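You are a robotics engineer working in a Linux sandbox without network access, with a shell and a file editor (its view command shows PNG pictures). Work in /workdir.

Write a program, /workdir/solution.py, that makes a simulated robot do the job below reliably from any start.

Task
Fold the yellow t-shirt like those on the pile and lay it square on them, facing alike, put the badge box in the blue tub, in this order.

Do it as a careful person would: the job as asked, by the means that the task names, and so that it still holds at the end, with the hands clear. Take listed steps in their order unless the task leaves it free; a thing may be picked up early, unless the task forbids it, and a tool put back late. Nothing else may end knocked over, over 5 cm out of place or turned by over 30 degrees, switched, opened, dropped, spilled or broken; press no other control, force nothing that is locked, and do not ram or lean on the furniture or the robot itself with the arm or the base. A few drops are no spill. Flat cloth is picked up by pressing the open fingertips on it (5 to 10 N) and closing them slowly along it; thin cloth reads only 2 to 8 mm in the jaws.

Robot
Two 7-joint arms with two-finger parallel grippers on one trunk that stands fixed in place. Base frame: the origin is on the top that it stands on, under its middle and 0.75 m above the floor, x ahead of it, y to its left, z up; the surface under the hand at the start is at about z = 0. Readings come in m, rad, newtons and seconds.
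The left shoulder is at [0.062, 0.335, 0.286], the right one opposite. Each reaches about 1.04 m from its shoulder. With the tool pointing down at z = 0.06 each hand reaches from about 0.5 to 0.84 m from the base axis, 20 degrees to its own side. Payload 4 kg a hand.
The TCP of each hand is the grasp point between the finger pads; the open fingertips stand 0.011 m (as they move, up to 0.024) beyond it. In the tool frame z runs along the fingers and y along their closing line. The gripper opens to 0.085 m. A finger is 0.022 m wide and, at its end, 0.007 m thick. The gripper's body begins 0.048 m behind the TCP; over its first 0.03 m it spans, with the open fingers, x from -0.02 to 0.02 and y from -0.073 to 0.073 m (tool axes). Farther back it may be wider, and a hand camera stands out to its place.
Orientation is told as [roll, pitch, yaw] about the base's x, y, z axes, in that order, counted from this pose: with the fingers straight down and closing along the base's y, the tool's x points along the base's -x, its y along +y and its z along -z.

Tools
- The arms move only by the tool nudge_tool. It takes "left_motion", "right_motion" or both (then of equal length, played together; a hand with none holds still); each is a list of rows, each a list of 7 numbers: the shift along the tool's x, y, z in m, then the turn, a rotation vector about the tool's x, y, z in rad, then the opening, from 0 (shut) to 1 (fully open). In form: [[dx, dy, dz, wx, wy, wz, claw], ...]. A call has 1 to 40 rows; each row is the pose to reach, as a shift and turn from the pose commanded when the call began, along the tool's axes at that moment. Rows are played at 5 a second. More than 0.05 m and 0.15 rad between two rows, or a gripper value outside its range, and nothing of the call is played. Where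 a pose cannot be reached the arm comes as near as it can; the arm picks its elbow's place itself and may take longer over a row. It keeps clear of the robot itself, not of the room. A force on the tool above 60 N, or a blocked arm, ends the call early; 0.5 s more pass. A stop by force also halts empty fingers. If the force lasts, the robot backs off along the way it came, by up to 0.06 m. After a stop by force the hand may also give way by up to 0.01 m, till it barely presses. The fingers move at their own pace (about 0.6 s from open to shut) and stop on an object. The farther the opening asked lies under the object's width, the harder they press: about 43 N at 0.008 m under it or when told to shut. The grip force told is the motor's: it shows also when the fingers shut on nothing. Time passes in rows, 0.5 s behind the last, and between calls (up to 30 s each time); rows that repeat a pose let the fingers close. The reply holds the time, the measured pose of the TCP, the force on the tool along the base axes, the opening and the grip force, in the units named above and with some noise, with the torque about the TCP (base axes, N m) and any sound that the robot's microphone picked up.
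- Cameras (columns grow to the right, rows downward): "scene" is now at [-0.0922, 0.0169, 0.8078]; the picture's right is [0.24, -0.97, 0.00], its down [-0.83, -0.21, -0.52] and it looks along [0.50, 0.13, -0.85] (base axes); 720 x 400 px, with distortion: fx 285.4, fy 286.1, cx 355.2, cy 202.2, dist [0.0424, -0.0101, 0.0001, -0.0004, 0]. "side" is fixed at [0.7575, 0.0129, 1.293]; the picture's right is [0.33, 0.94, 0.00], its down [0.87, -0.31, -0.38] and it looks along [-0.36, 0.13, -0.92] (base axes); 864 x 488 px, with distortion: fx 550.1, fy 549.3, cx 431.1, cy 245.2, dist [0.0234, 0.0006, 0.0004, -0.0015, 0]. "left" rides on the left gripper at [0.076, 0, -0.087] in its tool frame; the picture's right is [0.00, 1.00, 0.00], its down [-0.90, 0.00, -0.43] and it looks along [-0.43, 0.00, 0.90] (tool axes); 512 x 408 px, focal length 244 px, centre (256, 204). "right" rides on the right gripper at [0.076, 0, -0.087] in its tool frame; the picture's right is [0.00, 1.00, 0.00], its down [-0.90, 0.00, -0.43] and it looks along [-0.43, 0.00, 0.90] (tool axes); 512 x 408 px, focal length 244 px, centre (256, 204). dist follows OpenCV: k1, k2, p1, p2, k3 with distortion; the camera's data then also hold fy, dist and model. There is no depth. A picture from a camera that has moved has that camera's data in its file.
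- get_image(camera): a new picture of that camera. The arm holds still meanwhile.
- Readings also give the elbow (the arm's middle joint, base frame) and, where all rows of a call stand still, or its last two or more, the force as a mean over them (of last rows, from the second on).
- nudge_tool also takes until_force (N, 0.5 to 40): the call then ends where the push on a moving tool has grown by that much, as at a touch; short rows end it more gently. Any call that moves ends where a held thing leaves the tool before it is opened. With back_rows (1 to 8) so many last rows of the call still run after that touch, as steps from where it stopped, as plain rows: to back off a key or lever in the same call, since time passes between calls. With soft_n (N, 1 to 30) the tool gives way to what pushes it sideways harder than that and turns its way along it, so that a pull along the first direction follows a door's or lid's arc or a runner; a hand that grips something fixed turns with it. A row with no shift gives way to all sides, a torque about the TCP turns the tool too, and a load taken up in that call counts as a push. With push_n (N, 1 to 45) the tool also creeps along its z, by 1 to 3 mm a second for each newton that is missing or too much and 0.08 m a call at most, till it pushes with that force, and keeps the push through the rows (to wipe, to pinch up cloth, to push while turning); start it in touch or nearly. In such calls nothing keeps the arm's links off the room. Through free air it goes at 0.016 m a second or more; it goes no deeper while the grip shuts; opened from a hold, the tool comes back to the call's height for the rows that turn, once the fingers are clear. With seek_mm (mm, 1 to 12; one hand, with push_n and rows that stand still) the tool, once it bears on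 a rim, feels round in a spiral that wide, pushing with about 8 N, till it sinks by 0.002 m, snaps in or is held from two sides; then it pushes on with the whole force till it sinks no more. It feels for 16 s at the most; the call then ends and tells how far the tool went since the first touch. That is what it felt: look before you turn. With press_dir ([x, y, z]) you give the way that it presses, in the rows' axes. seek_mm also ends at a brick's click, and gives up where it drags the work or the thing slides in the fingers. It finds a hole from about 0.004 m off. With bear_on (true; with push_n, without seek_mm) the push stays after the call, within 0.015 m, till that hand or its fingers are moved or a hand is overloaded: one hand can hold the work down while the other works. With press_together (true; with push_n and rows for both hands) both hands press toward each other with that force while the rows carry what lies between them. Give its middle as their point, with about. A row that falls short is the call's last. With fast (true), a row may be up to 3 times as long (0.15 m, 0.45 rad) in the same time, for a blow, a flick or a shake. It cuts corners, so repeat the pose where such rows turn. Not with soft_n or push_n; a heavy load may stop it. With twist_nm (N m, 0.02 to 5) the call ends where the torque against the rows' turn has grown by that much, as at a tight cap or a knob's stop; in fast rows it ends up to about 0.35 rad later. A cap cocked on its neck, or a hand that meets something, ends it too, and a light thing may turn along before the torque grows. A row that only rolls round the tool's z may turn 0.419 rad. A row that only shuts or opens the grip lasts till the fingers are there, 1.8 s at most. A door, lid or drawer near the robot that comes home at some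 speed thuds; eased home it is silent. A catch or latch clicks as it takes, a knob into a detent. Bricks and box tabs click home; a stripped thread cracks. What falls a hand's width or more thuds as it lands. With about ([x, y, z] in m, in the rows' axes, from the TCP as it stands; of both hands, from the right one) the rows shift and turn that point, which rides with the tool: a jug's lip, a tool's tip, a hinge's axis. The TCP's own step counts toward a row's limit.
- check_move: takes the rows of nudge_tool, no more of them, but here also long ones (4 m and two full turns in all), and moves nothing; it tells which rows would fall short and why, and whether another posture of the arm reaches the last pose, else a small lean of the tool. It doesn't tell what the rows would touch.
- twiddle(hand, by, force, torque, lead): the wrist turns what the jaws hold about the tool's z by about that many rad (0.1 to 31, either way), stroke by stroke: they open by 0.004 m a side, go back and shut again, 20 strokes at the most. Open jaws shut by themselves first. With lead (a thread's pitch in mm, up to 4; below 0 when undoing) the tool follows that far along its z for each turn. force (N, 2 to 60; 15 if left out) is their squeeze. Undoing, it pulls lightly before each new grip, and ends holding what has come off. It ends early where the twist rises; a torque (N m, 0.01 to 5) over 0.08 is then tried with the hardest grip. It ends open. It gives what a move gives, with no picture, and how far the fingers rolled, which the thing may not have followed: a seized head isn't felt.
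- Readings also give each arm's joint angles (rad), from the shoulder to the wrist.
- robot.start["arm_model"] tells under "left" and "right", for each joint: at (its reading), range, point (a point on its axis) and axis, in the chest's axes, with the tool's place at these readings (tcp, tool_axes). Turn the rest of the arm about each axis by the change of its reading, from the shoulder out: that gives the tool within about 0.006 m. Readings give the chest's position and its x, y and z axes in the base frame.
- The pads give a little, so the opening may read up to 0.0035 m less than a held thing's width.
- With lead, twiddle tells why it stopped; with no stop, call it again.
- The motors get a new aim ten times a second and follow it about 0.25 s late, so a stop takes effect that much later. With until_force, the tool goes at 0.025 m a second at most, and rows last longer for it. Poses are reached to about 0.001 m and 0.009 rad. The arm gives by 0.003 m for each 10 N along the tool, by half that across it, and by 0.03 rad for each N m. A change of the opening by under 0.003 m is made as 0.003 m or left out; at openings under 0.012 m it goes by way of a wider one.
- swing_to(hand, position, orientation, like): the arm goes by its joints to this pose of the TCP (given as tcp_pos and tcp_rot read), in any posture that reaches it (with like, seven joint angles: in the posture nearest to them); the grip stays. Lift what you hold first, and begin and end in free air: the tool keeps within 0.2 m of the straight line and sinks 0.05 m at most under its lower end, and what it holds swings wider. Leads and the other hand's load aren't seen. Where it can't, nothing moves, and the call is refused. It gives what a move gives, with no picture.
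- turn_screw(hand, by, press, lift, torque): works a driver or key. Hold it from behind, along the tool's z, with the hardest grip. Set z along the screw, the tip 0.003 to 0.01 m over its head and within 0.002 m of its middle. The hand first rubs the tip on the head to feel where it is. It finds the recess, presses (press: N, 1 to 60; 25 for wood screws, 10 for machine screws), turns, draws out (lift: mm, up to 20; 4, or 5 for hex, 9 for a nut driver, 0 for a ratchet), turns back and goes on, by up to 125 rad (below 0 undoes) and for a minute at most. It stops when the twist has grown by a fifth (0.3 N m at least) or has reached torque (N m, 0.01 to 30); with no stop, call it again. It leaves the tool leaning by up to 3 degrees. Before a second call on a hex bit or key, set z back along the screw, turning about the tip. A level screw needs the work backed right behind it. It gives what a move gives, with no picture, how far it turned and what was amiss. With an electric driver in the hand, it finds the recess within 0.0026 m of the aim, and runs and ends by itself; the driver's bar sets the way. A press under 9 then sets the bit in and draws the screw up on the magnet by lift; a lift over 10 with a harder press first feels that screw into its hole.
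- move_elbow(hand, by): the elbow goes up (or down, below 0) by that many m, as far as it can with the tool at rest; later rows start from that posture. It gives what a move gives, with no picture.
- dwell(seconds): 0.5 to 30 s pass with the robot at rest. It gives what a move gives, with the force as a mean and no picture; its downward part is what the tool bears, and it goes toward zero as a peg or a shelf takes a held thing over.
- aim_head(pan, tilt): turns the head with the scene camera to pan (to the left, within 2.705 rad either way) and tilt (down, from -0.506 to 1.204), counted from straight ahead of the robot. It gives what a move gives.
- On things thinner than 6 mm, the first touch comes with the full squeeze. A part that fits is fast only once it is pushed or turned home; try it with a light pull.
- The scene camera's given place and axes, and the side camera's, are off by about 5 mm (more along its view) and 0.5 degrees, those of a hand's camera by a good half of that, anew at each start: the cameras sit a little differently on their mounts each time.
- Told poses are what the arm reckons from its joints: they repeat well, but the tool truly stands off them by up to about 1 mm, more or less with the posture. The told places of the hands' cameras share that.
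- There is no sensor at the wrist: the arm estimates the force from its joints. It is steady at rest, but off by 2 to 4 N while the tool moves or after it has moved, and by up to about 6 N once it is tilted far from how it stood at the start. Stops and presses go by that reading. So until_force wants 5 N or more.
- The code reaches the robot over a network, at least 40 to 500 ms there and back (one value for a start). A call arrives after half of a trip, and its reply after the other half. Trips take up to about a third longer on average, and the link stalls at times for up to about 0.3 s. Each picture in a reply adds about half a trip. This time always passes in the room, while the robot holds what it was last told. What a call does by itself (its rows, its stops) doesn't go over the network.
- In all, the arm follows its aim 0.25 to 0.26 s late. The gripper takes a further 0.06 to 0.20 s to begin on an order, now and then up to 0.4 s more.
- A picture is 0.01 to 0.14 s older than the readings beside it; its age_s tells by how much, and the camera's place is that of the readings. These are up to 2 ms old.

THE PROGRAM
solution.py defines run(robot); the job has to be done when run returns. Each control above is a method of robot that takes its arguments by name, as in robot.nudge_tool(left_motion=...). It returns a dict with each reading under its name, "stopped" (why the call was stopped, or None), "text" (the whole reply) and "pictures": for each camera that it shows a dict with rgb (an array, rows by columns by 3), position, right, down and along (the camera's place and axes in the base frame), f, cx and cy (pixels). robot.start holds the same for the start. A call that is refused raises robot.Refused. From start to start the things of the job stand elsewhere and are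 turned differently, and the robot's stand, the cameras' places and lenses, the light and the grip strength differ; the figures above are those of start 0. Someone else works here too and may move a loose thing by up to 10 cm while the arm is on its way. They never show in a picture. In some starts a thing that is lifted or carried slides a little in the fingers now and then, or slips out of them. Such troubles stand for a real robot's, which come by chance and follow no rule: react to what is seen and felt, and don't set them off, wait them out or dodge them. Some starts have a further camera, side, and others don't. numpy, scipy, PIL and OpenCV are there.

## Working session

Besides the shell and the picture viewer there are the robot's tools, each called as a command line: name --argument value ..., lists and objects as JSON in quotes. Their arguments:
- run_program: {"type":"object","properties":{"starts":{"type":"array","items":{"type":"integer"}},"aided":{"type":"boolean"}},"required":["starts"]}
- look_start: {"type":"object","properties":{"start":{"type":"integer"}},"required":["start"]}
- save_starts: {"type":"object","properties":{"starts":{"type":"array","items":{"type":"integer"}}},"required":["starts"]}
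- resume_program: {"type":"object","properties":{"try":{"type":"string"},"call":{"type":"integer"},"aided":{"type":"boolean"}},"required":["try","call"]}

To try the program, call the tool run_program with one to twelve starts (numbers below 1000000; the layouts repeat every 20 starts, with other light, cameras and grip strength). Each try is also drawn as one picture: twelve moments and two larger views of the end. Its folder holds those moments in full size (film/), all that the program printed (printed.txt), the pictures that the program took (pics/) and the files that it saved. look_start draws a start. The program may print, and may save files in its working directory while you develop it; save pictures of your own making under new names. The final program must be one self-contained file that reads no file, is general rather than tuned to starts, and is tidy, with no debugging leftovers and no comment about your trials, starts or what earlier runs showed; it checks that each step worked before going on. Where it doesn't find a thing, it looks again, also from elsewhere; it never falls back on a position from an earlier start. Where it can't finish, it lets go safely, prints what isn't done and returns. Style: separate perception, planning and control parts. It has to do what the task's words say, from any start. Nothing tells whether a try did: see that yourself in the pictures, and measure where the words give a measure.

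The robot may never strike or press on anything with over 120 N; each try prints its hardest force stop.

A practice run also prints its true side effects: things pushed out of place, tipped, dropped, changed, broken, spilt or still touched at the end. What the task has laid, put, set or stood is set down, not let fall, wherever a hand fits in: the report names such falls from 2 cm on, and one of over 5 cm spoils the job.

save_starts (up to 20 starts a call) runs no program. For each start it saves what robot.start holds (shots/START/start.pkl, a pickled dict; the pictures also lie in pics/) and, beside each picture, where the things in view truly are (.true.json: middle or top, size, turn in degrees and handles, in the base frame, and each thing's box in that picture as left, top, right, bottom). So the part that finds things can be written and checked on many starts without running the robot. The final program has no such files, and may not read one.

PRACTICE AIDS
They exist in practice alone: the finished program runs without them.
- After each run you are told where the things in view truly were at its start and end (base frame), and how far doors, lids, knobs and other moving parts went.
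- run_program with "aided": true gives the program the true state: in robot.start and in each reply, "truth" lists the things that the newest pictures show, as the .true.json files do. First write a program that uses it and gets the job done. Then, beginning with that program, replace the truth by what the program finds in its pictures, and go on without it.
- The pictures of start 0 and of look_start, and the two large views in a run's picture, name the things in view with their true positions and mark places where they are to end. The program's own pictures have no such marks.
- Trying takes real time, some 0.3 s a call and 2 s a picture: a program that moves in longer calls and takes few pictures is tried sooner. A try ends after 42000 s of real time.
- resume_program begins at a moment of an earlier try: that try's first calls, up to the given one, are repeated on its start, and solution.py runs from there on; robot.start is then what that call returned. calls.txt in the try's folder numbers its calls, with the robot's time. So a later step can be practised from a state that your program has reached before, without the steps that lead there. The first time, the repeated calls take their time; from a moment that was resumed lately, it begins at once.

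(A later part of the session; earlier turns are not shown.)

```bash
cd /workdir/sim; wc -l *.py *.sh *.c* 2>/dev/null; cat go.py two.sh devtest.py lab2.py
```

```text
  182 cloth.py
   13 devtest.py
   78 go.py
  155 jit.py
   43 kin.py
   62 lab.py
   42 lab2.py
   13 mont.py
   85 old_a_head.py
  124 old_c_control.py
   79 render.py
   13 t0.py
   12 tops.py
  271 world.py
    3 x0.py
   16 x1.py
   25 x2.py
   25 x2b.py
   16 x3.py
   17 x4.py
   24 x5.py
   19 x6.py
   11 y1.py
   13 y2.py
   12 y3.py
    6 ck.sh
    6 two.sh
 1365 total
"""run the whole program in the stand-in"""
import os,sys,time,shutil,glob,traceback,re
os.environ['OMP_NUM_THREADS']=os.environ['OPENBLAS_NUM_THREADS']='1'
from world import *
cv2.setNumThreads(1)
import mont
np.set_printoptions(precision=3,suppress=True,linewidth=200)
for _f in sorted(glob.glob('/workdir/src/?_*.py')): exec(compile(open(_f).read(),_f,'exec'))
def brief(x):
    if isinstance(x,Block): return f'B({x.origin} {x.angle:.0f} {x.size})'
    if isinstance(x,Warp): return f'W({x.world((0,0))} {x.angle:.0f} {x.stretch:.2f})'
    if isinstance(x,Place): return f'P({x.origin} {x.angle:.0f})'
    if isinstance(x,(tuple,list)): return '('+','.join(map(brief,x))+')'
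    if isinstance(x,float): return f'{x:.3f}'
    return str(x) if isinstance(x,(str,int,np.ndarray,type(None),np.bool_)) else ''
R=None; STOP=[None,1]; QUIET=[False]
class Stop(BaseException): pass
def trace(owner,name,state=False):
    get=(lambda:getattr(owner,name)) if owner else (lambda:globals()[name]); fn=get()
    def w(*a,**k):
        if QUIET[0]: return fn(*a,**k)
        if state: checkpoint(name,a[0])
        try: r=fn(*a,**k)
        except Trouble as e: print(f'[{R.calls}] t={R.t:.0f} {name} TROUBLE {e}'); raise
        print(f'[{R.calls}] t={R.t:.0f}/{R.awake:.0f} {name} {brief(r)}',*([{h:R.held_uv(h).mean(0).tolist() and np.round(R.held_uv(h).mean(0),2).tolist() for h in HANDS if len(R.h[h].att)}] if owner is Folder else []))
        if name==STOP[0]: STOP[1]-=1
        if STOP[1]<=0: raise Stop()
        return r
    setattr(owner,name,w) if owner else globals().__setitem__(name,w)
def checkpoint(name,f):
    R.save(f'{R.out}/ck{R.calls:03d}.pkl'); pickle.dump(({k:v for k,v in f.desk.__dict__.items() if k!='rig'},f.rig.now),open(f'{R.out}/ck{R.calls:03d}.st','wb'))
for n in('pick_up','find_tip','take_tip','hand_over','take_corners','take_side','spread','take_far_side','fold_in_half','lay_on_pile','pinch','put_down'): trace(Folder,n)
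trace(Folder,'next_step',True)
for n in('survey','find_basket','slide_basket','slide_board','slide_tray','put_box_in_tub'): trace(Desk,n)
for n in('assess','find_doubled_shirt'): trace(None,n)
_find=Cloth.find
def _f(self,length):
    pl,m=_find(self,length); outline=along_outline(shirt_outline(length),.02)
    if not QUIET[0]:
        im=np.dstack([self.mask*200,self.ink*255,~self.seen*100]).astype(np.uint8); cv2.polylines(im,[np.rint(((pl.world(outline)-TABLE[0])/CELL)[:,::-1]).astype(np.int32)],True,(0,255,255)); im=im[::-1,::-1].copy()
        cv2.putText(im,f'{m:.2f} {pl.angle:.0f} {pl.stretch:.2f}',(4,350),0,.8,(0,255,0),2); cv2.imwrite(f'{R.out}/m{R.calls:03d}_{outline[:,1].max():.2f}.png',im)
    return pl,m
Cloth.find=_f
_ft=Folder.take_tip
def _take_tip(self,holder):
    if R.fresh: R.rehang(holder); R.idle(.4)
    return _ft(self,holder)
Folder.take_tip=_take_tip
_pd=Folder.put_down; NTR=[0]
def _put_down(self):
    NTR[0]-=1
    if NTR[0]<0: raise Stop()
    return _pd(self)
Folder.put_down=_put_down
def outline(res=.002):
    P=C.POS[:,:2]; o=P.min(0)-.02; m=np.zeros((np.ptp(P,axis=0)[::-1]/res+21).astype(int),np.uint8)
    for t in C.TRI: cv2.fillConvexPoly(m,np.rint((P[t]-o)/res).astype(np.int32),1)
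    return m,o,res
def score(r):
    T=r.th['pile']; L=T.local(C.POS[:,:3]); a=np.c_[-L[:,1],L[:,0]]; n=T.local(r.point(0,.03))
    print('RESULT x',a[:,0].min().round(3),a[:,0].max().round(3),'y',a[:,1].min().round(3),a[:,1].max().round(3),'size',np.ptp(a,axis=0),'neck',np.array([-n[1],n[0]]),'top',C.POS[:,2].max().round(3))
    print({k:(np.round(T.c-T.c0,3).tolist()) for k,T in r.th.items()})
def go(n,stop=None,ck=None,tag='',times=1,troubles=0,fresh=True,dense=0,layers=9,**par):
    global R; NTR[0]=troubles; out=f'/workdir/sim/o/{n}{tag}'; STOP[:]=stop,times
    if ck: state=open(ck[:-3]+'st','rb').read(); shutil.copy(ck,f'/tmp/ck{os.getpid()}.pkl')
    shutil.rmtree(out,ignore_errors=True); os.makedirs(out); par={'lb':.018,'comp':.03,**par}; R=Robot(n,out=out,**par); t=time.time()
    R.fresh=fresh; R.dense=dense; R.layers=layers
    try:
        if ck:
            R.load(f'/tmp/ck{os.getpid()}.pkl'); R.fresh=fresh; R.dense=dense; R.layers=layers; C.params(**{**R.par,**par}); rig=Rig(R); d,rig.now=pickle.loads(state); desk=Desk(rig); desk.__dict__.update(d); Folder(rig,desk).fold()
        else: run(R)
    except Stop: pass
    except Exception: print(traceback.format_exc()[-700:])
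    for h in HANDS:
        Q=np.array([q for c,k,q,d in R.qlog if k==h]); D=[(abs(d).max().round(2),c,int(abs(d).argmax())) for c,k,q,d in R.qlog if k==h]; print(h,'q',Q.min(0).round(1),Q.max(0).round(1),'steps',sorted({c:(float(a),c,j) for a,c,j in sorted(D)}.values())[::-1][:4])
    score(R); print('wall',round(time.time()-t),'sim',round(R.t),'awake',round(R.awake)); return R
if __name__=='__main__':
    go(int(sys.argv[1]),**eval('dict('+','.join(sys.argv[2:])+')'))
#!/bin/bash
# two.sh N1 N2 args...
a=$1; b=$2; shift 2
timeout 500 python go.py $a "$@" > a.txt 2>&1 &
timeout 500 python go.py $b "$@" > b.txt 2>&1
wait; for f in a.txt b.txt; do tail -n ${T:-30} $f | cut -c1-200; echo ----; done
"""run /workdir/solution.py (dev build) in the stand-in"""
import os,sys,shutil,runpy
os.environ['OMP_NUM_THREADS']=os.environ['OPENBLAS_NUM_THREADS']='1'
from world import *
cv2.setNumThreads(1)
n=int(sys.argv[1]); out=f'/workdir/sim/o/000_start{n}'; shutil.rmtree(out,ignore_errors=True); os.makedirs(out); os.chdir(out)
R=Robot(n,out=out,**{'lb':.016,'comp':.03,**eval('dict('+','.join(sys.argv[2:])+')')})
g={'__name__':'sol'}; exec(compile(open('/workdir/solution.py').read(),'solution.py','exec'),g)
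_ft=g['Folder'].take_tip
def _take_tip(self,holder):
    R.rehang(holder); R.idle(.4); return _ft(self,holder)
g['Folder'].take_tip=_take_tip
g['run'](R); print({k:(np.round(T.c-T.c0,3).tolist()) for k,T in R.th.items()},'sim',round(R.t),'awake',round(R.awake))
import go as G
from go import *
def setup(n=0,quiet=True,**par):
    R=Robot(n,verbose=not quiet,**par); G.R=R; R.fresh=True; R.th['basket'].c[1]=-.375
    for k in('tray','box'): R.th[k].c[:2]=.66,.57
    rig=Rig(R); desk=Desk(rig); f=Folder(rig,desk); T=R.th['pile']; b=R.th['basket']
    desk.pile=Block(T.c[0],T.c[1],np.degrees(T.yaw)-90,(.363,.287,.045)); desk.basket=Block(b.c[0],b.c[1],0,BASKET)
    C.POS[:,1]-=.27; C.POS[:,2]+=.0
    for h in HANDS: rig.swing(h,upright(h,(.42,.3*SIDE[h],.3),0.,OPEN))
    rig.aim_head((0.55,0.085,0.07)); return R,rig,desk,f
def flat(R,xc,y0,up,rev=False):
    C.POS[:,0]=xc+(-1 if up!=rev else 1)*C.UV[:,0]; C.POS[:,1]=y0+(.675-C.UV[:,1] if rev else C.UV[:,1]); C.POS[:,2]=.001; C.DV[:]=0; R.quiet=0
def txt(im,t): im=im[...,::-1].copy(); cv2.putText(im,t,(4,16),0,.55,(0,255,0),2); return im
def top(R,c=(.42,.15),span=.95,t=''): return txt(RD.render(RD.lookat(np.array([c[0]-.001,c[1],3.]),(*c,0),480*3/span,(480,400)),(480,400),R.parts(False)[:-14]),t)
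def look(R,o,c,span=.6,t='',arms=False):
    o=np.array(c)+np.array(o,float); return txt(RD.render(RD.lookat(o,c,480*np.linalg.norm(o-c)/span,(480,400)),(480,400),R.parts(arms)),t)
def flatness():
    best=None
    for m in(1,-1):
        U=C.UV*[m,1]; k=abs(C.UV[:,0])<.2; A=U[k]-U[k].mean(0); B=C.POS[k,:2]-C.POS[k,:2].mean(0); a=np.arctan2((A[:,0]*B[:,1]-A[:,1]*B[:,0]).sum(),(A*B).sum()); e=np.linalg.norm(A@Rz(a)[:2,:2].T-B,axis=1)
        if best is None or e.mean()<best[0]: best=(e.mean(),e.max(),np.degrees(a))
    return f'e{best[0]*1000:.0f}/{best[1]*1000:.0f} a{wrap(best[2],180):.0f}'
def par(fn,args,cols,w=330):
    for k in range(2):
        if os.fork()==0:
            out=[]
            for a in args[k::2]:
                try: out.append(fn(*a))
                except BaseException: print(a,traceback.format_exc()[-500:]); out.append([np.zeros((400,480,3),np.uint8)])
            pickle.dump(out,open(f'/tmp/par{k}.pkl','wb')); sys.stdout.flush(); os._exit(0)
    os.wait(); os.wait(); Q=[pickle.load(open(f'/tmp/par{k}.pkl','rb')) for k in range(2)]
    ims=[im for i in range(len(args)) for im in Q[i%2][i//2]]; mont.montage(ims,cols,w,labels=['']*len(ims))
G.QUIET[0]=True
def resume(name,**par):
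    R,rig,desk,f=setup(); R.load(name+'.pkl'); C.params(**{**R.par,**par}); rig.now=pickle.load(open(name+'.st','rb')); rig.state=R.start; return R,rig,desk,f
def slide(R,desk,y):
    d=y-R.th['pile'].c[1]
    for k in('pile','board'): R.th[k].c[1]+=d
    desk.pile.origin[1]=y; R.by=R.th['board'].c[1]
def final(R):
    T=R.th['pile']; L=T.local(C.POS[:,:3]); a=np.c_[-L[:,1],L[:,0]]; n=T.local(R.point(0,.03))
    return f'x{a[:,0].min()*1e3+181:.0f},{a[:,0].max()*1e3-181:.0f} y{a[:,1].min()*1e3+143:.0f},{a[:,1].max()*1e3-143:.0f} n{n[0]*1e3:.0f} h{C.POS[:,2].max()*1e3-45:.0f}'
```

```bash
cd /workdir/sim; cat world.py
```

```text
"""local stand-in for the robot and its room"""
import numpy as np,pickle,json,cv2,os,copy,time
from scipy.spatial.transform import Rotation as Rot
import cloth as C,render as RD
from kin import Arm
R0=np.diag([-1.,1,-1]); HS=('left','right'); DT=.02
def tipz(w): return float(np.interp(w,[.013,.029,.042,.059,.072,.085],[.024,.0236,.022,.019,.0157,.011]))
def Rz(a): c,s=np.cos(a),np.sin(a); return np.array([[c,-s,0],[s,c,0],[0,0,1]])
def segdist(a,b,c,d):
    u,v,m=b-a,d-c,a-c; uu,vv,x,y,z=u@u+1e-9,v@v+1e-9,u@v,u@m,v@m
    s=np.clip((x*z-y*vv)/(uu*vv-x*x+1e-12),0,1); t=np.clip((x*s+z)/vv,0,1); s=np.clip((x*t-y)/uu,0,1)
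    return np.linalg.norm(m+u*s-v*t)
class Thing:
    def __init__(s,t,mat):
        s.c=np.array(t.get('centre',t.get('top')),float); sz=t['size']; s.s=np.array([sz[0],sz[1],sz[2] if len(sz)>2 else .035])/2; s.yaw=np.radians(t['yaw']); s.mat=mat
        if 'top' in t: s.c[2]=.0175
        s.c0=s.c.copy(); s.yaw0=s.yaw
    def local(s,p): return (p-s.c)@Rz(s.yaw)
    def walls(s):
        R=Rz(s.yaw); a,b,c=s.s
        return [(s.c+R@np.array(o),R,np.array(z)) for o,z in(((a,0,0),(.002,b,c)),((-a,0,0),(.002,b,c)),((0,b,0),(a,.002,c)),((0,-b,0),(a,.002,c)),((0,0,.002-c),(a,b,.002)))]
class Hand:
    def __init__(s,start,h):
        s.arm=Arm(start,h); s.q=s.arm.q0.copy(); s.w=s.aim_w=.085; s.reset(); s.F=np.zeros(3); s.att=np.zeros(0,int); s.loc=np.zeros((0,3)); s.side=np.zeros(0); s.stop_w=0; s.thing=None; s.shut=False
    def reset(s):
        s.p,s.R,P,_=s.arm.fk(s.q); s.J=P[[1,3,5]]; s.cmd=(s.p.copy(),s.R.copy()); s.hist=[s.pack(s.p,s.R,s.J)]*20
    def pack(s,p,R,J): return np.vstack([p,R,J])
    def caps(s):
        t=tipz(s.w); y=s.w/2+.0035; L=[]
        for g in(1,-1): L+=[(x,g*y,t-.004,x,g*y,t-.04,.004) for x in(.007,-.007)]+[(0,g*(y+.012),t-.045,0,g*(.03+s.w*.35),-.075,.012)]
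        L+=[(0,0,-.088,0,0,-.15,.038),(.065,-.035,-.112,.065,.035,-.112,.016),(0,0,-.16,0,0,-.31,.043)]; L=np.array(L)
        A=np.vstack([s.p+L[:,:3]@s.R.T,s.J[1],s.J[0],s.J[0]*[1,1,0]]); B=np.vstack([s.p+L[:,3:6]@s.R.T,s.J[2],s.J[1],s.J[0]])
        return A,B,np.r_[L[:,6],.045,.048,.048]
class Robot:
    class Refused(Exception): pass
    def __init__(s,n,out=None,verbose=True,layers=9,**par):
        s.rng=np.random.default_rng(n); s.n=n; s.out=out; s.verbose=verbose; s.layers=layers; s.par=par; C.params(**par); s.calls=0; s.warned=set(); s.film=[]; s.warnings=[]
        s.base=pickle.load(open(f'/workdir/shots/{n%20}/start.pkl','rb')); tr={}
        for cam in('scene','left','right','side'):
            for t in json.load(open(f'/workdir/shots/{n%20}/pics/000_{cam}.true.json'))['things']:
                tr[t['name']+('2' if t['name'].startswith('folded') and t['centre'][2]<.025 else '')]=t
        pl=tr.get('folded yellow t-shirt') or tr.get('folded yellow t-shirt2') or dict(centre=[.376,.732,.035],size=[.286,.372,.02],yaw=92); tr['folded yellow t-shirt']=pl
        tr.setdefault('shirt board',dict(centre=[*pl['centre'][:2],.003],size=[.32,.39,.006],yaw=91)); tr.setdefault('helper tray',dict(centre=[*tr['badge box']['centre'][:2],.005],size=[.105,.085,.009],yaw=tr['badge box']['yaw']))
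        s.th={k:Thing(tr[nm],m) for k,nm,m in(('basket','shirt basket',5),('board','shirt board',6),('pile','folded yellow t-shirt',12),('box','badge box',7),('tub','fair tub',8),('tray','helper tray',9))}
        p=s.th['pile']; p.c[2]=.0255; p.s[:]=.139,.178,.0195; p.c[0]+=.005; p.c0=p.c.copy()
        s.h={h:Hand(s.base,h) for h in HS}; s.t=0; s.head=list(s.base['head pan, tilt']); s.quiet=0; s.awake=0; s.prev=None
        s.err={c:(s.rng.normal(0,k*.003,3),Rot.from_rotvec(s.rng.normal(0,k*.005,3)).as_matrix()) for c,k in(('scene',1),('left',.55),('right',.55))}
        s.heap(); s.start=s.reply(); s.start['arm_model']=s.base['arm_model']; s.start['pictures']={c:s.picture(c) for c in('scene','left','right')}
    def heap(s):
        f=f'/workdir/sim/heaps/{s.n%40}.npy'; b=s.th['basket']
        if not os.path.exists(f):
            r=np.random.default_rng(s.n%40); k=r.integers(C.N); C.POS[:,:2]=(C.UV-C.UV[k])@Rz(r.random()*6.3)[:2,:2]; C.POS[:,2]=.8+r.random(C.N)*.003; C.DV[:]=0
            C.BC[0,:3]=[0,0,-.02]; C.BX[0,0]=1; C.BY[0,1]=1; C.BS[0,:3]=[2,2,.02]; C.CNT[:5]=0,0,0,1,1; C.AI[:3]=k; C.AW[0]=[1,0,0,1]; C.AT[0]=C.POS[k]; C.AV[0]=0; C.frames(400); C.AV[0,2]=-.25*C.H
            for i in range(900):
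                if C.AT[0,2]<.1: C.CNT[4]=0
                C.frames(1); d=np.hypot(C.POS[:,0],C.POS[:,1]); C.POS[:,:2]*=np.where(d>.095,1-np.minimum(d-.095,.001)/np.maximum(d,.01),1)[:,None]
            os.makedirs('/workdir/sim/heaps',exist_ok=True); np.save(f,C.POS)
        C.POS[:]=np.load(f); C.POS[:,:2]+=b.c[:2]; C.POS[:,2]+=.003; C.DV[:]=0; C.HELD[:]=0; C.CNT[4]=0
    def warn(s,key,*a):
        if (s.calls,key) not in s.warned:
            s.warned.add((s.calls,key)); m=f'!! [{s.calls}] t={s.t:.1f} {key} '+' '.join(map(str,a)); s.warnings.append(m)
            if s.verbose: print(m)
    def support(s,p):
        z=0
        for k in('board','pile'):
            t=s.th[k]
            if (abs(t.local(p)[:2])<t.s[:2]-(.004 if k=='board' else 0)).all(): z=max(z,t.c[2]+t.s[2])
        return z
    def grip(s,H,w0):
        t=tipz(H.w)
        if H.w>w0+1e-6 and H.w>H.stop_w+.003:
            H.att=H.att[:0]; H.loc=H.loc[:0]; H.side=H.side[:0]; H.stop_w=0; H.shut=False
            if H.thing:
                T=s.th[H.thing[0]]; floor=T.s[2]+(.004 if H.thing[0]=='box' else 0)
                if T.c[2]-floor>.012: s.warn('drop',H.thing[0],round(T.c[2]-floor,3))
                T.c[2]=floor; H.thing=None
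        if H.w>=w0 or H.shut: return
        for k in('box','basket','tray'):
            T=s.th[k]; l=T.local(H.p); y=abs(H.R[:,1]@Rz(T.yaw)); ax=int(y[:2].argmax()); low=l[2]-t
            if k=='box': hit=(abs(l[:2])<T.s[:2]).all() and low<T.s[2]-.003 and H.w<2*T.s[ax]; wd=2*T.s[ax]-.003
            else: hit=abs(abs(l[ax])-T.s[ax])<.03 and abs(l[1-ax])<T.s[1-ax] and low<T.s[2]-.003 and H.w<.008 and H.R[2,2]<-.8; wd=.004
            if hit:
                T.c+=Rz(T.yaw)[:,ax]*(l[ax] if k=='box' else l[ax]-np.sign(l[ax])*T.s[ax]); H.thing=(k,(T.c-H.p)@H.R,Rz(T.yaw)[:,0]@H.R); H.stop_w=wd; H.shut=True; return
        if np.abs(C.POS[:,:3]-H.p).max(1).min()>.08: return
        L=(C.samples()-H.p)@H.R; new=[]
        if H.w<.011:
            k=np.where((abs(L[:,0])<.012)&(L[:,2]<t+.001)&(L[:,2]>t-.037)&(abs(L[:,1])<.009))[0]; H.shut=True
            if len(k) or len(H.att): H.stop_w=float(np.clip(.002+len(k)*.00005,.002,.009))
            new=[(i,0) for i in k]; L[:,1]*=.4
        else:
            for g in(1,-1):
                tip=H.p+H.R@np.array([0,g*(H.w/2+.0035),t]); z=min((tip+H.R[:,0]*x)[2] for x in(.011,-.011))
                if z-s.support(tip)<.005 and not (H.side==g).any():
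                    new+=[(i,g) for i in np.where((abs(L[:,0])<.012)&(L[:,2]>t-.008)&(L[:,2]<t+.012)&(abs(L[:,1]*g-H.w/2-.0035)<.005))[0]]
            if new and s.layers<9:
                new.sort(key=lambda e:L[e[0],2]); seeds=[]; keep=[]
                for i,g in new:
                    mine=[j for j,f in seeds if f==g]
                    if any(np.linalg.norm(C.SUV[i]-C.SUV[j])<.03 for j in mine): keep.append((i,g))
                    elif len(mine)<s.layers: seeds.append((i,g)); keep.append((i,g))
                new=keep
        for i,g in new:
            if len(H.att)<60 and (not len(H.att) or np.linalg.norm(C.SUV[H.att]-C.SUV[i],axis=1).min()>.013):
                H.att=np.r_[H.att,i]; H.side=np.r_[H.side,g]; H.loc=np.vstack([H.loc,L[i]-[0,g*H.w/2,t]])
    def tick(s):
        s.t+=DT; caps=[]
        for h,H in s.h.items():
            M=np.mean(H.hist[-20:-5],0); U,_,Vt=np.linalg.svd(M[1:4]); H.R=U@Vt; H.p=M[0].copy(); H.J=M[4:]; w0=H.w
            H.w=float(np.clip(max(H.aim_w,H.stop_w),H.w-.0025,H.w+.0025)); H.F=np.zeros(3)
            if H.p[2]>.08: H.wall=0
            if H.p[2]<.11:
                tips=[H.p+H.R@np.array([x,g*(H.w/2+.0035),tipz(H.w)]) for x in(.011,-.011) for g in(1,-1)]
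                B=s.th['board']
                for p in tips:
                    l=B.local(p); d=B.s[:2]-abs(l[:2])
                    if p[2]<.005 and 0<d.min()<.004: ax=int(d.argmin()); sh=-Rz(B.yaw)[:,ax]*np.sign(l[ax])*d.min(); B.c+=sh; s.th['pile'].c+=sh
                K=s.th['basket']
                for p in tips:
                    l=K.local(p); d=l[0]-K.s[0]; side=getattr(H,'wall',0)
                    if p[2]<.06 and abs(l[1])<K.s[1] and abs(d)<.07:
                        if not side: H.wall=side=np.sign(d)
                        if d*side<0:
                            sh=np.array([0,d,0]); inside=(abs(K.local(C.POS[:,:3]))[:,:2]<K.s[:2]).all(1).mean()>.8; K.c+=sh
                            if inside: C.POS[:,1]+=d
                d=max(s.support(p)-p[2] for p in tips)
                if H.thing: T=s.th[H.thing[0]]; d=max(d,T.s[2]+(.004 if H.thing[0]=='box' else 0)-(H.p+H.R@H.thing[1])[2])
                if d>0: H.p[2]+=d; H.F[2]=d*3300
                if d>.01: s.warn('press',h,round(d*3300))
            s.grip(H,w0); caps.append(H.caps())
            if H.thing: T=s.th[H.thing[0]]; T.c=H.p+H.R@H.thing[1]; x=H.R@H.thing[2]; T.yaw=np.arctan2(x[1],x[0])
        Y,X=s.th['tray'],s.th['box']; l=Y.local(X.c)
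        if X.c[2]<.022 and (abs(l[:2])<(.02,.022)).all(): Y.c+=Rz(Y.yaw)@np.r_[l[:2]-np.clip(l[:2],(-.012,-.014),(.012,.014)),0]
        caps.append((np.array([[0,0,0.]]),np.array([[-.14,0,.8]]),np.array([.025])))
        bk=s.th['basket']; Q=bk.c+np.array([[1,1,0],[1,-1,0],[-1,-1,0],[-1,1,0]])*bk.s@Rz(bk.yaw).T
        for z in(-.018,.002,.022): caps.append((Q+[0,0,z],np.roll(Q,1,0)+[0,0,z],np.full(4,.008)))
        A,B,R=(np.concatenate(x) for x in zip(*caps)); s.cap=(A,B,R)
        if s.prev is None: s.prev=(A,B)
        held=sum(len(H.att) for H in s.h.values()); moving=max(abs(A-s.prev[0]).max(),abs(B-s.prev[1]).max())>1e-5
        if moving and round(s.t/DT)%10==0 and not s.ghost: s.check(A,B,R)
        near=any(np.abs(C.POS[:,:3]-H.p).max(1).min()<.075 for H in s.h.values()) or (moving and s.th['board'].c[1]!=getattr(s,'by',0) and C.POS[:,1].max()>s.th['board'].c[1]-.2); s.by=s.th['board'].c[1]
        if held or near: s.quiet=0
        if s.quiet<25:
            n=len(R); K=5*C.SUB; C.CA[:n,:3]=s.prev[0]; C.CB[:n,:3]=s.prev[1]; C.CAV[:n,:3]=(A-s.prev[0])/K; C.CBV[:n,:3]=(B-s.prev[1])/K; C.CR[:n]=R+.001; C.CMU[:n]=.5; C.CNT[2]=n; C.CSKIP[:]=0
            for j,H in enumerate(s.h.values()):
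                if len(H.att): C.CSKIP[[12*j+i for i in(0,1,3,4)]]=1
            bx=[((.3475,.24,-.02),0,(.3975,.68,.02)),((.3475,1.43,-.02),0,(.6,.5,.02))]+[(T.c,T.yaw,T.s) for k,T in s.th.items() if k not in('basket','tray')]
            for k,(c,a,z) in enumerate(bx): C.BV[k,:3]=(c-C.BC[k,:3])/K if k in(2,3) and abs(c-C.BC[k,:3]).max()<.01 else 0; C.BC[k,:3]=c; C.BX[k,:2]=np.cos(a),np.sin(a); C.BY[k,:2]=-np.sin(a),np.cos(a); C.BS[k,:3]=z
            C.CNT[3]=len(bx); C.HELD[:]=0; n=0
            for H in s.h.values():
                m=len(H.att)
                if m:
                    tg=H.p+(H.loc+np.c_[0*H.side,H.side*H.w/2,0*H.side+tipz(H.w)])@H.R.T; old=getattr(H,'tg',np.zeros((0,3))); cur=C.samples(H.att); cur[:len(old)]=old[:m]; H.tg=tg
                    W=C.SW[H.att]; C.AI[n*3:(n+m)*3]=C.SI[H.att].ravel(); C.AW[n:n+m]=np.c_[W,1/(W*W).sum(1)]; C.AT[n:n+m,:3]=cur; C.AV[n:n+m,:3]=(tg-cur)/K; C.HELD[C.SI[H.att][W>0]]=1; H.sl=slice(n,n+m); n+=m
                    if not H.shut:
                        k=np.abs(C.POS[:,:3]-H.p+[0,0,.02]).max(1)<H.w/2; C.DV[k&(C.HELD==0),2]+=2e-5
                else: H.tg=np.zeros((0,3))
            C.CNT[4]=n; C.AF[:n]=0; x0=C.POS.copy(); C.frames(5); s.awake+=DT
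            for H in s.h.values():
                if len(H.att): H.F=H.F-C.AF[H.sl,:3].sum(0)/K*C.MASS/C.HH
            s.quiet=s.quiet+1 if np.percentile(np.abs(C.POS-x0).max(1),98)/DT<.03 else 0
            for k in('box','tub'):
                T=s.th[k]
                if round(s.t/DT)%10==0 and (abs(T.local(C.POS[:,:3]))<T.s+.003).all(1).any(): s.warn('cloth touches',k)
        s.prev=(A,B)
    def check(s,A,B,R):
        for i in(0,3,2,5,6,7,8,9,10):
            for j in(12,15,14,17,18,19,20,21,22,23,24):
                d=segdist(A[i],B[i],A[j],B[j])-R[i]-R[j]
                if d<.02: s.warn('self',i,j,round(d,3))
        for o in(0,12):
            for i in(0,3,6,7,8,9):
                for j in(11+12-o,24,11+o):
                    if segdist(A[o+i],B[o+i],A[j],B[j])-R[o+i]-R[j]<.02: s.warn('self',o+i,j)
            for i in(2,5,6,7,8,9):
                for p in(A[o+i],B[o+i],(A[o+i]+B[o+i])/2):
                    if p[2]-R[o+i]<s.support(p)+.003: s.warn('link low',o+i,p.round(3))
            H=s.h[HS[o//12]]
            for i in range(9):
                for k in('box','tub','basket'):
                    T=s.th[k]
                    for p in(A[o+i],B[o+i]):
                        l=abs(T.local(p))-T.s-R[o+i]
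                        if (l<0).all() and not(H.thing and H.thing[0]==k) and (k=='box' or l[:2].max()>-2*R[o+i]): s.warn('hand touches',k,o+i)
    def idle(s,T):
        for _ in range(int(round(T/DT))):
            for H in s.h.values(): H.hist=H.hist[-19:]+[H.hist[-1]]
            s.tick()
    def reply(s,stopped=None):
        r={'stopped':stopped,'text':stopped or '','t':round(s.t,1),'pictures':{},'chest position':s.base['chest position'],'chest axes':s.base['chest axes'],'head pan, tilt':list(s.head)}
        for h,H in s.h.items():
            r.update({h+'_tcp_pos':H.p.round(4).tolist(),h+'_tcp_rot':Rot.from_matrix(H.R@R0).as_euler('xyz').round(3).tolist(),h+'_force':(H.F+s.rng.normal(0,.6,3)).round(1).tolist(),h+'_width':round(H.w,4),h+'_grip_force':30. if H.shut else 0.,h+'_joint angles':H.q.round(3).tolist(),h+'_elbow':H.J[1].tolist(),h+'_grip_force':40. if H.aim_w<=H.stop_w else 0.})
        return r
    def nudge_tool(s,left_motion=None,right_motion=None,fast=False,until_force=None,push_n=None):
        s.calls+=1; rows={h:np.array(m,float) for h,m in zip(HS,(left_motion,right_motion)) if m is not None}; n=len(next(iter(rows.values())))
        for h,M in rows.items():
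            Q=np.vstack([np.zeros(7),M]); r=Rot.from_rotvec(Q[:,3:6]); d=(r[:-1].inv()*r[1:]).as_rotvec(); k=3 if fast else 1
            if len(M)!=n or n>40 or np.linalg.norm(np.diff(Q[:,:3],axis=0),axis=1).max()>.05*k or np.linalg.norm(d,axis=1).max()>.15*k or M[:,6].min()<0 or M[:,6].max()>1: raise s.Refused(f'bad rows {h}')
        s.idle(.14); base={h:s.h[h].cmd for h in rows}; stopped=None; short=False; F0={h:s.h[h].F.copy() for h in rows}; creep={h:0 for h in rows}
        for i in range(n):
            goal={}; T=10
            for h,M in rows.items():
                H=s.h[h]; p,R=base[h]; P=p+R@M[i,:3]+R[:,2]*creep[h]; Q=R@Rot.from_rotvec(M[i,3:6]).as_matrix(); q,e,a=(H.q,0,0) if s.ghost else H.arm.ik(P,Q,H.q,30); x,Y,J,_=H.arm.fk(q)
                if s.ghost: J=J*0+[0,0,3]
                if e>.003 or a>.02: s.warn('SHORT',h,i,P.round(3),round(e,3),q.round(2)); short=True; P,Q=x,Y
                T=max(T,int(abs(q-H.q).max()/(2.6 if fast else 1.3)/DT))
                if until_force: T=max(T,int(np.linalg.norm(P-H.cmd[0])/.025/DT))
                if np.linalg.norm(P-H.cmd[0])<1e-3 and M[i,6]*.085<H.aim_w-.003: T=max(T,int((H.w-M[i,6]*.085)/.0025)+25)
                if push_n: creep[h]+=float(np.clip((push_n-H.F[2])*.0003,-.002,.0032))
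                s.qlog.append((s.calls,h,q.copy(),q-H.q)); H.q=q; goal[h]=(H.hist[-1],H.pack(P,Q,J[[1,3,5]])); H.cmd=(P,Q); H.aim_w=M[i,6]*.085
            for k in range(T):
                for h,H in s.h.items(): H.hist=H.hist[-19:]+[goal[h][0]+(goal[h][1]-goal[h][0])*(k+1)/T if h in goal else H.hist[-1]]
                s.tick()
                if until_force and any(np.linalg.norm(s.h[h].F-F0[h])>until_force for h in rows):
                    stopped='force'
                    for h in rows: H=s.h[h]; H.hist=[H.pack(H.p-[0,0,H.F[2]/3300],H.R,H.J)]*20; H.cmd=(H.hist[0][0].copy(),H.R.copy())
                    break
            if s.out and s.dense and i%s.dense==s.dense-1: s.snap(f'{s.calls}.{i}')
            if stopped or short: break
        s.idle(.5); r=s.reply(stopped); s.idle(.14); s.snap(str(s.calls)); return r
    dense=0; ghost=False; qlog=[]
    def swing_to(s,hand,position,orientation,like=None):
        s.calls+=1; H=s.h[hand]; R=Rot.from_euler('xyz',orientation).as_matrix()@R0; q,e,a=H.arm.ik(np.array(position),R,np.array(like if like is not None else H.q,float),300)
        if e>.003 or a>.02: raise s.Refused('no posture')
        q0=H.q.copy()
        for k in range(1,61): H.q=q0+(q-q0)*k/60; H.reset(); s.tick()
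        s.t+=6; return s.reply()
    def dwell(s,seconds): s.calls+=1; s.idle(seconds+.6); return s.reply()
    def aim_head(s,pan,tilt): s.calls+=1; s.head=[pan,tilt]; s.idle(1.4); return s.reply()
    def get_image(s,camera):
        s.calls+=1; s.idle(.06); p=s.picture(camera); s.idle(.14)
        if s.out: cv2.imwrite(f'{s.out}/{s.calls:03d}_{camera}.png',p['rgb'][...,::-1]); json.dump({k:np.array(v).tolist() for k,v in p.items() if k!='rgb'},open(f'{s.out}/{s.calls:03d}_{camera}.json','w'))
        return {'stopped':None,'text':'','pictures':{camera:p}}
    def parts(s,arms=True):
        L=[RD.cloth_part()]
        for k,T in s.th.items():
            for b in(T.walls() if k in('basket','tub') else[(T.c,Rz(T.yaw),T.s)]): L.append((*RD.box(*b),T.mat,None))
        T=s.th["pile"]; q=np.array([[-1,-1],[1,-1],[1,1],[-1,1]])*T.s[:2]
        L.append((T.c+np.c_[q*[1,-1],np.full(4,T.s[2]+2e-4)]@Rz(T.yaw).T,np.tile([0,0,1.],(4,1)),np.array([[0,1,2],[0,2,3]]),1 if T.mat==12 else 9,q+[0,.186])); L.append((*RD.box(np.array([.07,.6,.002]),np.eye(3),(.1,.2,.002)),11,None))
        for H in s.h.values():
            A,B,R=H.caps()
            for i in range(12 if arms else 8):
                if i!=7: L.append((*RD.capsule(A[i],B[i],R[i]),4 if i<7 else 3,None))
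        return L
    def picture(s,cam):
        b=s.base['pictures'][cam]
        if cam=='scene':
            a,t=s.head; al=Rz(a)@[np.cos(t),0,-np.sin(t)]; rt=Rz(a)@[0,-1,0]; dn=np.cross(al,rt); o=np.array([-.16,0,.875])+.0935*al-.025*dn
        else:
            H=s.h[cam]; o=H.p+H.R@[.076,0,-.087]; rt=H.R[:,1]; al=H.R@[-.4305,0,.9026]; dn=np.cross(al,rt)
        p=dict(position=o,right=rt,down=dn,along=al,f=b['f'],cx=b['cx'],cy=b['cy'],age_s=.05); d,E=s.err[cam]
        p['rgb']=RD.render({**p,'position':o+d,'right':E@rt,'down':E@dn,'along':E@al},b['rgb'].shape[1::-1],s.parts(),s.rng); return p
    def view(s,top=False,size=(480,360)):
        cam=RD.lookat(np.array([.39,.26,2.5]),(.4,.26,0),size[0]*1.8,size) if top else RD.lookat(np.array([1.75,-.35,1.05]),(.4,.25,.3),size[0]*1.05,size)
        return RD.render(cam,size,s.parts(not top))[...,::-1].copy()
    def snap(s,label):
        if s.out: im=np.vstack([s.view(),s.view(True)[30:330]]); cv2.putText(im,f'{s.n}: {label} t={s.t:.0f}',(4,16),0,.6,(0,255,0),2); cv2.imwrite(f'{s.out}/f{s.calls:03d}_{int(s.t*10):05d}.jpg',im)
    def save(s,f):
        d={k:v for k,v in s.__dict__.items() if k not in('out','verbose')}; pickle.dump((d,C.POS.copy(),C.DV.copy()),open(f,'wb'))
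    def load(s,f):
        d,C.POS[:],C.DV[:]=pickle.load(open(f,'rb')); s.__dict__.update(d); s.start={**s.start,**s.reply()}
    def held_uv(s,h): H=s.h[h]; return C.SUV[H.att].round(2)
    def point(s,u,v): return C.samples([int(np.argmin(np.hypot(*(C.SUV-[u,v]).T)))])[0]
    def rehang(s,h):
        """fresh untangled cloth from the same grip"""
        H=s.h[h]
        if not len(H.att): return
        uv=C.SUV[H.att]; d=np.linalg.norm(uv-np.median(uv,0),axis=1); g=uv[d.argmin()]; keep=np.linalg.norm(uv-g,axis=1)<.03; H.att,H.loc,H.side=H.att[keep],H.loc[keep],H.side[keep]
        p=C.samples(H.att).mean(0); a=C.UV.mean(0)-g; a/=np.linalg.norm(a); b=np.array([-a[1],a[0]]); az=s.rng.random()*6.3; e=np.array([np.cos(az),np.sin(az),0]); n=np.array([-e[1],e[0],0])
        x=(C.UV-g)@b; z=(C.UV-g)@a; C.POS[:,:3]=p+x[:,None]*e-z[:,None]*[0,0,1]+n*(.01*np.sin(x*25+az))[:,None]; C.DV[:]=0
        C.CNT[2]=0; C.CNT[3]=0; C.HELD[:]=0; k=H.att[0]; C.AI[:3]=C.SI[k]; W=C.SW[k]; C.AW[0]=np.r_[W,1/(W*W).sum()]; C.AT[0,:3]=p; C.AV[0]=0; C.CNT[4]=1
        C.params(**{**s.par,'damp':8}); C.frames(500); C.params(**s.par); H.tg=np.zeros((0,3))
```

```bash
cd /workdir; cat sim/kin.py; cat dev/q2.py; sed -n 1,200p runs/006_start0/log.txt | cut -c1-170 | grep -v TEXT | tail -n 120
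```

```text
import numpy as np,pickle
from scipy.spatial.transform import Rotation as Rot
def tool(az,el,roll=0.):
    """fingers point to azimuth az, el below level (degrees); roll 0: camera up / outward"""
    a,e=np.radians([az,el])
    z=np.array([np.cos(e)*np.cos(a),np.cos(e)*np.sin(a),-np.sin(e)])
    x=np.array([np.sin(e)*np.cos(a),np.sin(e)*np.sin(a),np.cos(e)])
    return np.stack([x,np.cross(z,x),z],1)@Rot.from_rotvec([0,0,np.radians(roll)]).as_matrix()
def rod(a,t):
    K=np.array([[0,-a[2],a[1]],[a[2],0,-a[0]],[-a[1],a[0],0]]); return np.eye(3)+np.sin(t)*K+(1-np.cos(t))*K@K
class Arm:
    def __init__(s,start,h):
        m=start['arm_model'][h]; c=np.array(start['chest position'])
        s.q0=np.array(m['at']); s.rng=np.array(m['range']); s.P=np.array(m['point'])+c; s.A=np.array(m['axis']); s.A/=np.linalg.norm(s.A,axis=1)[:,None]
        s.tcp=np.array(m['tcp'])+c; s.R=np.array(m['tool_axes']).T
    def fk(s,q):
        R=np.eye(3); t=np.zeros(3); P=[];A=[]
        for i in range(7):
            P.append(R@s.P[i]+t); A.append(R@s.A[i])
            Ri=rod(s.A[i],q[i]-s.q0[i]); t=t+R@(s.P[i]-Ri@s.P[i]); R=R@Ri
        return R@s.tcp+t,R@s.R,np.array(P),np.array(A)
    def ik(s,p,R,q,it=60):
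        q=q.copy()
        for k in range(it):
            x,Q,P,A=s.fk(q); e=np.r_[p-x,0.3*Rot.from_matrix(R@Q.T).as_rotvec()]
            if np.linalg.norm(e)<3e-4 and k>3: break
            J=np.vstack([np.cross(A,x-P).T,0.3*A.T])
            Ji=J.T@np.linalg.inv(J@J.T+1e-4*np.eye(6))
            m=s.rng.mean(1); w=s.rng[:,1]-m
            g=-0.15*((q-m)/w)**7; g[2]-=0.02*q[2]
            d=Ji@e+(np.eye(7)-Ji@J)@g
            d*=min(1,0.2/np.abs(d).max()); q=np.clip(q+d,s.rng[:,0]+.03,s.rng[:,1]-.03)
        return q,np.linalg.norm(e[:3]),np.linalg.norm(e[3:])/0.3
if __name__=='__main__':
    np.set_printoptions(precision=2,suppress=True)
    st=pickle.load(open('../shots/0/start.pkl','rb'))
    for h in('left','right'):
        a=Arm(st,h); print(h,np.linalg.norm(a.P[3]-a.P[1]),np.linalg.norm(a.P[5]-a.P[3]),np.linalg.norm(a.tcp-a.P[5]))
        sh=a.P[1]
        for p,el in [((.4,.1,.02),90),((.15,.15,.02),90),((.2,.35,.02),90),((.2,.45,.02),90),((.72,0,.02),90),((.72,.3,.02),90),((.45,.15,.5),70),((.45,.15,.75),30),((.45,.15,.9),0),((.45,.15,1.),-10),((.45,.15,1.1),-30),((.2,.73,.07),90),((.56,.73,.07),90),((.65,.7,.03),90)]:
            az=np.degrees(np.arctan2(p[1]-sh[1],p[0]-sh[0]))
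            q=np.array([np.radians(az)*(-1 if h=='left' else 1),.5,0,1.5,0,1,0])
            q,e,r=a.ik(np.array(p),tool(az,el),q,150); print(p,el,round(az),q,round(e,3),round(r,3))
from real import *
ims=[];labs=[]
for lane in (0,1,2,4,6,7,8,10,11):
    T=Try('006',lane); n=T.marks('< .*take_side ')[0]+1
    if n not in T.files or T.files[n][0]!='side': n=T.marks('find_doubled')[0]; v=T.view(n,'scene')
    else: v=T.view(n)
    P=at_height(grid((.1,-.3),(.7,.3),.0011),.004)[::-1,::-1]
    ims.append(np.ascontiguousarray(np.clip(v.sample(P)*1.3,0,255)[...,::-1].astype(np.uint8))); labs.append(f'{lane}:{n}')
mont.montage(ims,3,545,labels=labs)
        r [ 0.43  -0.119  0.444] F[ 1.  -1.2 -0.6] w=0.0852 g=0.0 q[ 1.   0.3  0.9  1.1 -0.3  1.8 -1.9]
   [28] get_image  {'camera': 'left'} t=59.0 dt=0.0 real=4 21:33 
   [29] get_image  {'camera': 'right'} t=59.0 dt=0.0 real=4 21:33 
   [30] get_image  {'camera': 'scene'} t=59.0 dt=0.0 real=4 21:34 
< [30] t=59.0 assess (heap,None)
> [30] pick_up
   [31] nudge_tool 8 {'fast': True} t=64.6 dt=5.6 real=24 21:34 
        l [0.503 0.302 0.35 ] F[-2.6  2.   1. ] w=0.0847 g=0.1 q[-0.6  0.6  0.1  2.  -1.4  1.8 -0.5]
        r [ 0.455 -0.439  0.355] F[ 0.1 -0.3  2.3] w=0.0852 g=0.1 q[-0.5  0.3 -0.3  1.4  0.1  1.5 -0.1]
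   [32] get_image  {'camera': 'right'} t=64.6 dt=0.0 real=3 21:34 
   [33] nudge_tool 7 {'fast': True} t=69.3 dt=4.7 real=412 21:41 
        r [ 0.388 -0.356  0.109] F[ 1.2 -1.3  2.6] w=0.0067 g=27.0 q[-0.3  0.4 -0.3  2.2  0.2  0.6 -0.2]
< [33] t=69.3 pick_up right
> [33] take_corners
   [34] nudge_tool 20 {'fast': True} t=74.1 dt=4.8 real=547 21:50 
        r [ 0.586 -0.096  0.854] F[0.7 1.6 0.4] w=0.0065 g=25.3 q[-0.2  0.2 -0.5  0.6 -0.5  1.1  0.5]
> [34] take_tip
> [34] find_tip
   [35] get_image  {'camera': 'scene'} t=74.1 dt=0.0 real=48 21:51 
   [36] get_image  {'camera': 'left'} t=74.1 dt=0.0 real=80 21:52 
< [36] t=74.1 hanging_tip [ 0.609 -0.14   0.301]
   [37] get_image  {'camera': 'scene'} t=74.1 dt=0.0 real=72 21:53 
   [38] get_image  {'camera': 'left'} t=74.1 dt=0.0 real=81 21:55 
< [38] t=74.1 hanging_tip [ 0.606 -0.143  0.301]
< [38] t=74.1 find_tip [ 0.608 -0.141  0.301]
   [39] nudge_tool 9 {'fast': True} t=80.3 dt=6.2 real=801 22:08 
        l [ 0.604 -0.138  0.302] F[-1.9  2.2 -1.1] w=0.0024 g=42.7 q[ 0.3  0.8 -0.2  1.8 -2.3  1.1 -0.2]
< [39] t=80.3 take_tip None
   [40] get_image  {'camera': 'scene'} t=80.3 dt=0.0 real=35 22:09 
> [40] hand_over
   [41] nudge_tool 20 {'fast': True} t=85.5 dt=5.2 real=632 22:19 
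        l [0.581 0.098 0.966] F[-2.3  2.  -2.6] w=0.0024 g=42.8 q[ 0.1  0.2  0.1  0.6 -1.1  0.9  0.7]
        r [ 0.591 -0.046  0.455] F[-1.2  1.   0.7] w=0.0053 g=42.7 q[-0.5  0.5 -0.7  1.9 -1.8  0.9 -0.7]
   [42] nudge_tool 8 {'fast': True} t=89.5 dt=4.0 real=422 22:26 
        r [ 0.519 -0.097  0.26 ] F[-0.6  1.4 -1.2] w=0.0852 g=0.0 q[-0.3  0.8 -0.3  2.2 -1.8  1.4 -0. ]
< [42] t=89.5 hand_over None
> [42] take_tip
> [42] find_tip
   [43] get_image  {'camera': 'scene'} t=89.5 dt=0.0 real=26 22:27 
   [44] get_image  {'camera': 'right'} t=89.5 dt=0.0 real=32 22:27 
< [44] t=89.5 hanging_tip [0.647 0.037 0.223]
   [45] get_image  {'camera': 'scene'} t=89.5 dt=0.0 real=36 22:28 
   [46] get_image  {'camera': 'right'} t=89.5 dt=0.0 real=39 22:28 
< [46] t=89.5 hanging_tip [0.625 0.097 0.226]
   [47] get_image  {'camera': 'scene'} t=89.5 dt=0.0 real=38 22:29 
   [48] get_image  {'camera': 'right'} t=89.5 dt=0.0 real=38 22:30 
< [48] t=89.5 hanging_tip [0.673 0.157 0.241]
   [49] get_image  {'camera': 'scene'} t=89.5 dt=0.0 real=33 22:30 
   [50] get_image  {'camera': 'right'} t=89.5 dt=0.0 real=32 22:31 
< [50] t=89.5 hanging_tip [0.655 0.144 0.234]
   [51] get_image  {'camera': 'scene'} t=89.5 dt=0.0 real=32 22:31 
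   [52] get_image  {'camera': 'right'} t=89.5 dt=0.0 real=33 22:32 
< [52] t=89.5 hanging_tip [0.655 0.153 0.235]
< [52] t=89.5 find_tip [0.655 0.148 0.234]
   [53] nudge_tool 7 {'fast': True} t=101.7 dt=12.2 real=977 22:48 
        r [0.654 0.145 0.234] F[1.5 2.2 1.6] w=0.0041 g=15.2 q[ 0.2  1.1 -0.4  1.6 -2.2  1.  -0.1]
< [53] t=101.7 take_tip None
   [54] get_image  {'camera': 'scene'} t=101.7 dt=0.0 real=30 22:49 
   [55] nudge_tool 16 {'fast': True} t=107.5 dt=5.8 real=708 23:00 
        l [0.684 0.523 0.569] F[-0.9 -3.2  0.4] w=0.0024 g=42.5 q[-0.   0.5  0.7  0.6 -0.5  1.4 -1.1]
        r [ 0.688 -0.218  0.569] F[-1.1  2.1  0.1] w=0.0029 g=10.3 q[ 0.3  0.5  0.4  0.6 -0.3  1.5 -1.7]
< [55] t=107.5 take_corners None
   [56] get_image  {'camera': 'side'} t=107.5 dt=0.0 real=34 23:01 
> [56] take_side
   [57] nudge_tool 15 {'fast': True} t=112.0 dt=4.5 real=508 23:09 
        l [0.216 0.528 0.037] F[ 1.3 -1.5 -0.4] w=0.0024 g=42.7 q[-0.6  0.6  0.5  2.4 -0.6  0.5 -0. ]
        r [ 0.221 -0.212  0.039] F[-1.  -0.4  2.2] w=0.0029 g=10.0 q[ 0.8  0.6  0.2  2.4 -0.2  0.6 -2. ]
   [58] get_image  {'camera': 'scene'} t=112.0 dt=0.0 real=56 23:10 
< [58] t=112.0 find_doubled_shirt (0.841,left,42.566,P([ 0.498 -0.096] 43),P([-0.068 -0.096] -43))
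   [59] nudge_tool 5  t=114.9 dt=2.9 real=373 23:17 
        r [ 0.221 -0.211  0.148] F[2.  1.3 1.9] w=0.0403 g=0.1 q[ 0.9  0.3  0.3  2.2 -0.1  1.  -2.1]
   [60] nudge_tool 9 {'fast': True} t=118.0 dt=3.1 real=367 23:23 
        r [0.545 0.143 0.323] F[ 1.1 -1.7  1.5] w=0.0852 g=0.0 q[ 0.6  0.9 -0.8  0.5  0.7  1.6 -0.2]
   [61] get_image  {'camera': 'right'} t=118.0 dt=0.0 real=24 23:23 
> [61] pinch
   [62] nudge_tool 7 {'fast': True} t=120.7 dt=2.7 real=185 23:26 
        r [0.581 0.147 0.024] F[ 1.8 -1.  -0.1] w=0.0499 g=0.1 q[ 0.7  1.3 -0.1  0.6  0.1  1.3 -1. ]
   [63] nudge_tool 6 {'push_n': 8.0} t=128.7 dt=8.0 real=897 23:41 
        r [0.582 0.149 0.026] F[-1.8 -1.7  8. ] w=0.0043 g=6.4 q[ 0.7  1.3 -0.1  0.6  0.1  1.3 -1. ]
< [63] t=128.7 pinch None
< [63] t=128.7 take_side (,left)
   [64] get_image  {'camera': 'side'} t=128.7 dt=0.0 real=72 23:42 
> [64] spread
   [65] nudge_tool 24 {'fast': True} t=135.6 dt=6.9 real=859 23:57 
        l [0.769 0.4   0.644] F[-1.4 -2.3  0.9] w=0.0024 g=42.8 q[ 0.2  0.5  0.7  0.6 -0.5  1.2 -1.3]
        r [ 0.792 -0.131  0.636] F[-1.7  0.4  0.8] w=0.0041 g=5.1 q[ 0.3  0.5  0.1  0.6 -0.1  1.  -1.2]
   [66] get_image  {'camera': 'scene'} t=135.6 dt=0.0 real=26 23:57 
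   [67] nudge_tool 5 {'until_force': 6} t=137.9 dt=2.3 real=149 00:00 
        l [0.768 0.423 0.643] F[ 0.6 -3.3 -0.1] w=0.0024 g=43.1 q[ 0.1  0.5  0.7  0.6 -0.5  1.2 -1.3]
        r [ 0.789 -0.154  0.643] F[0.  1.4 0.2] w=0.0041 g=5.6 q[ 0.3  0.5  0.1  0.6 -0.   1.  -1.2]
   [68] nudge_tool 17 {'fast': True} t=142.3 dt=4.4 real=322 00:05 
        l [0.211 0.429 0.035] F[-0.6 -3.8  1.1] w=0.0024 g=42.7 q[-0.2  0.7  0.5  2.4 -0.5  0.7 -0.5]
        r [ 0.227 -0.144  0.034] F[0.8 1.2 2.5] w=0.0041 g=5.1 q[ 0.8  0.5 -0.   2.4  0.   0.4 -1.8]
   [69] nudge_tool 5  t=144.5 dt=2.2 real=152 00:07 
        l [0.211 0.43  0.144] F[-1.8 -2.6 -1.8] w=0.0403 g=0.0 q[ 0.   0.3  0.8  2.3 -0.2  1.  -0.7]
        r [ 0.227 -0.145  0.144] F[ 0.8 -1.2  0.8] w=0.0401 g=0.0 q[ 0.8  0.2 -0.   2.2  0.   0.8 -1.8]
< [69] t=144.5 spread None
   [70] get_image  {'camera': 'side'} t=144.5 dt=0.0 real=21 00:08 
< [70] t=144.5 next_step False
> [70] next_step
   [71] nudge_tool 5 {'fast': True} t=147.1 dt=2.6 real=48 00:09 
        l [0.433 0.34  0.443] F[-2.8  1.  -2. ] w=0.0847 g=0.0 q[ 0.5  0.2  0.6  1.3 -0.1  1.7 -1.4]
        r [ 0.43  -0.122  0.444] F[ 1.3 -0.9  2.3] w=0.0847 g=0.0 q[ 0.6  0.3  0.2  1.1 -0.   1.8 -2. ]
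   [72] get_image  {'camera': 'left'} t=147.1 dt=0.0 real=3 00:09 
   [73] get_image  {'camera': 'right'} t=147.1 dt=0.0 real=4 00:09 
   [74] get_image  {'camera': 'scene'} t=147.1 dt=0.0 real=4 00:09 
  fit 0.36 match 0.70 W([ 0.389 -0.204] -5 1.07) area 0.237 print True
  fit 0.68 match 0.92 W([ 0.403 -0.208] 3 0.74) area 0.237 print True
< [74] t=147.1 assess (flat,W([ 0.403 -0.208] 3 0.74))
> [74] fold_in_half
> [74] pinch
   [75] nudge_tool 11 {'fast': True} t=151.9 dt=4.8 real=59 00:10 
        l [0.6   0.094 0.025] F[-1.2 -0.6 -1. ] w=0.0504 g=0.1 q[ 0.5  1.   0.2  1.3 -0.2  0.9 -0.4]
        r [0.201 0.076 0.026] F[-0.2 -1.   2.7] w=0.0504 g=0.0 q[ 1.1  0.7 -0.2  1.9  0.2  0.5 -1.4]
   [76] nudge_tool 6 {'push_n': 8.0} t=159.7 dt=7.8 real=804 00:23 
        l [0.602 0.094 0.026] F[-0.2 -1.3  7.9] w=0.0048 g=12.7 q[ 0.5  1.   0.2  1.3 -0.2  0.9 -0.4]
        r [0.202 0.076 0.028] F[ 1.3 -1.5  7.7] w=0.0043 g=43.0 q[ 1.1  0.7 -0.2  1.9  0.2  0.5 -1.4]
< [76] t=159.7 pinch None
STOPPED Fri Jan  1 00:23:41 2027
END 159.7 Fri Jan  1 00:23:41 2027
```

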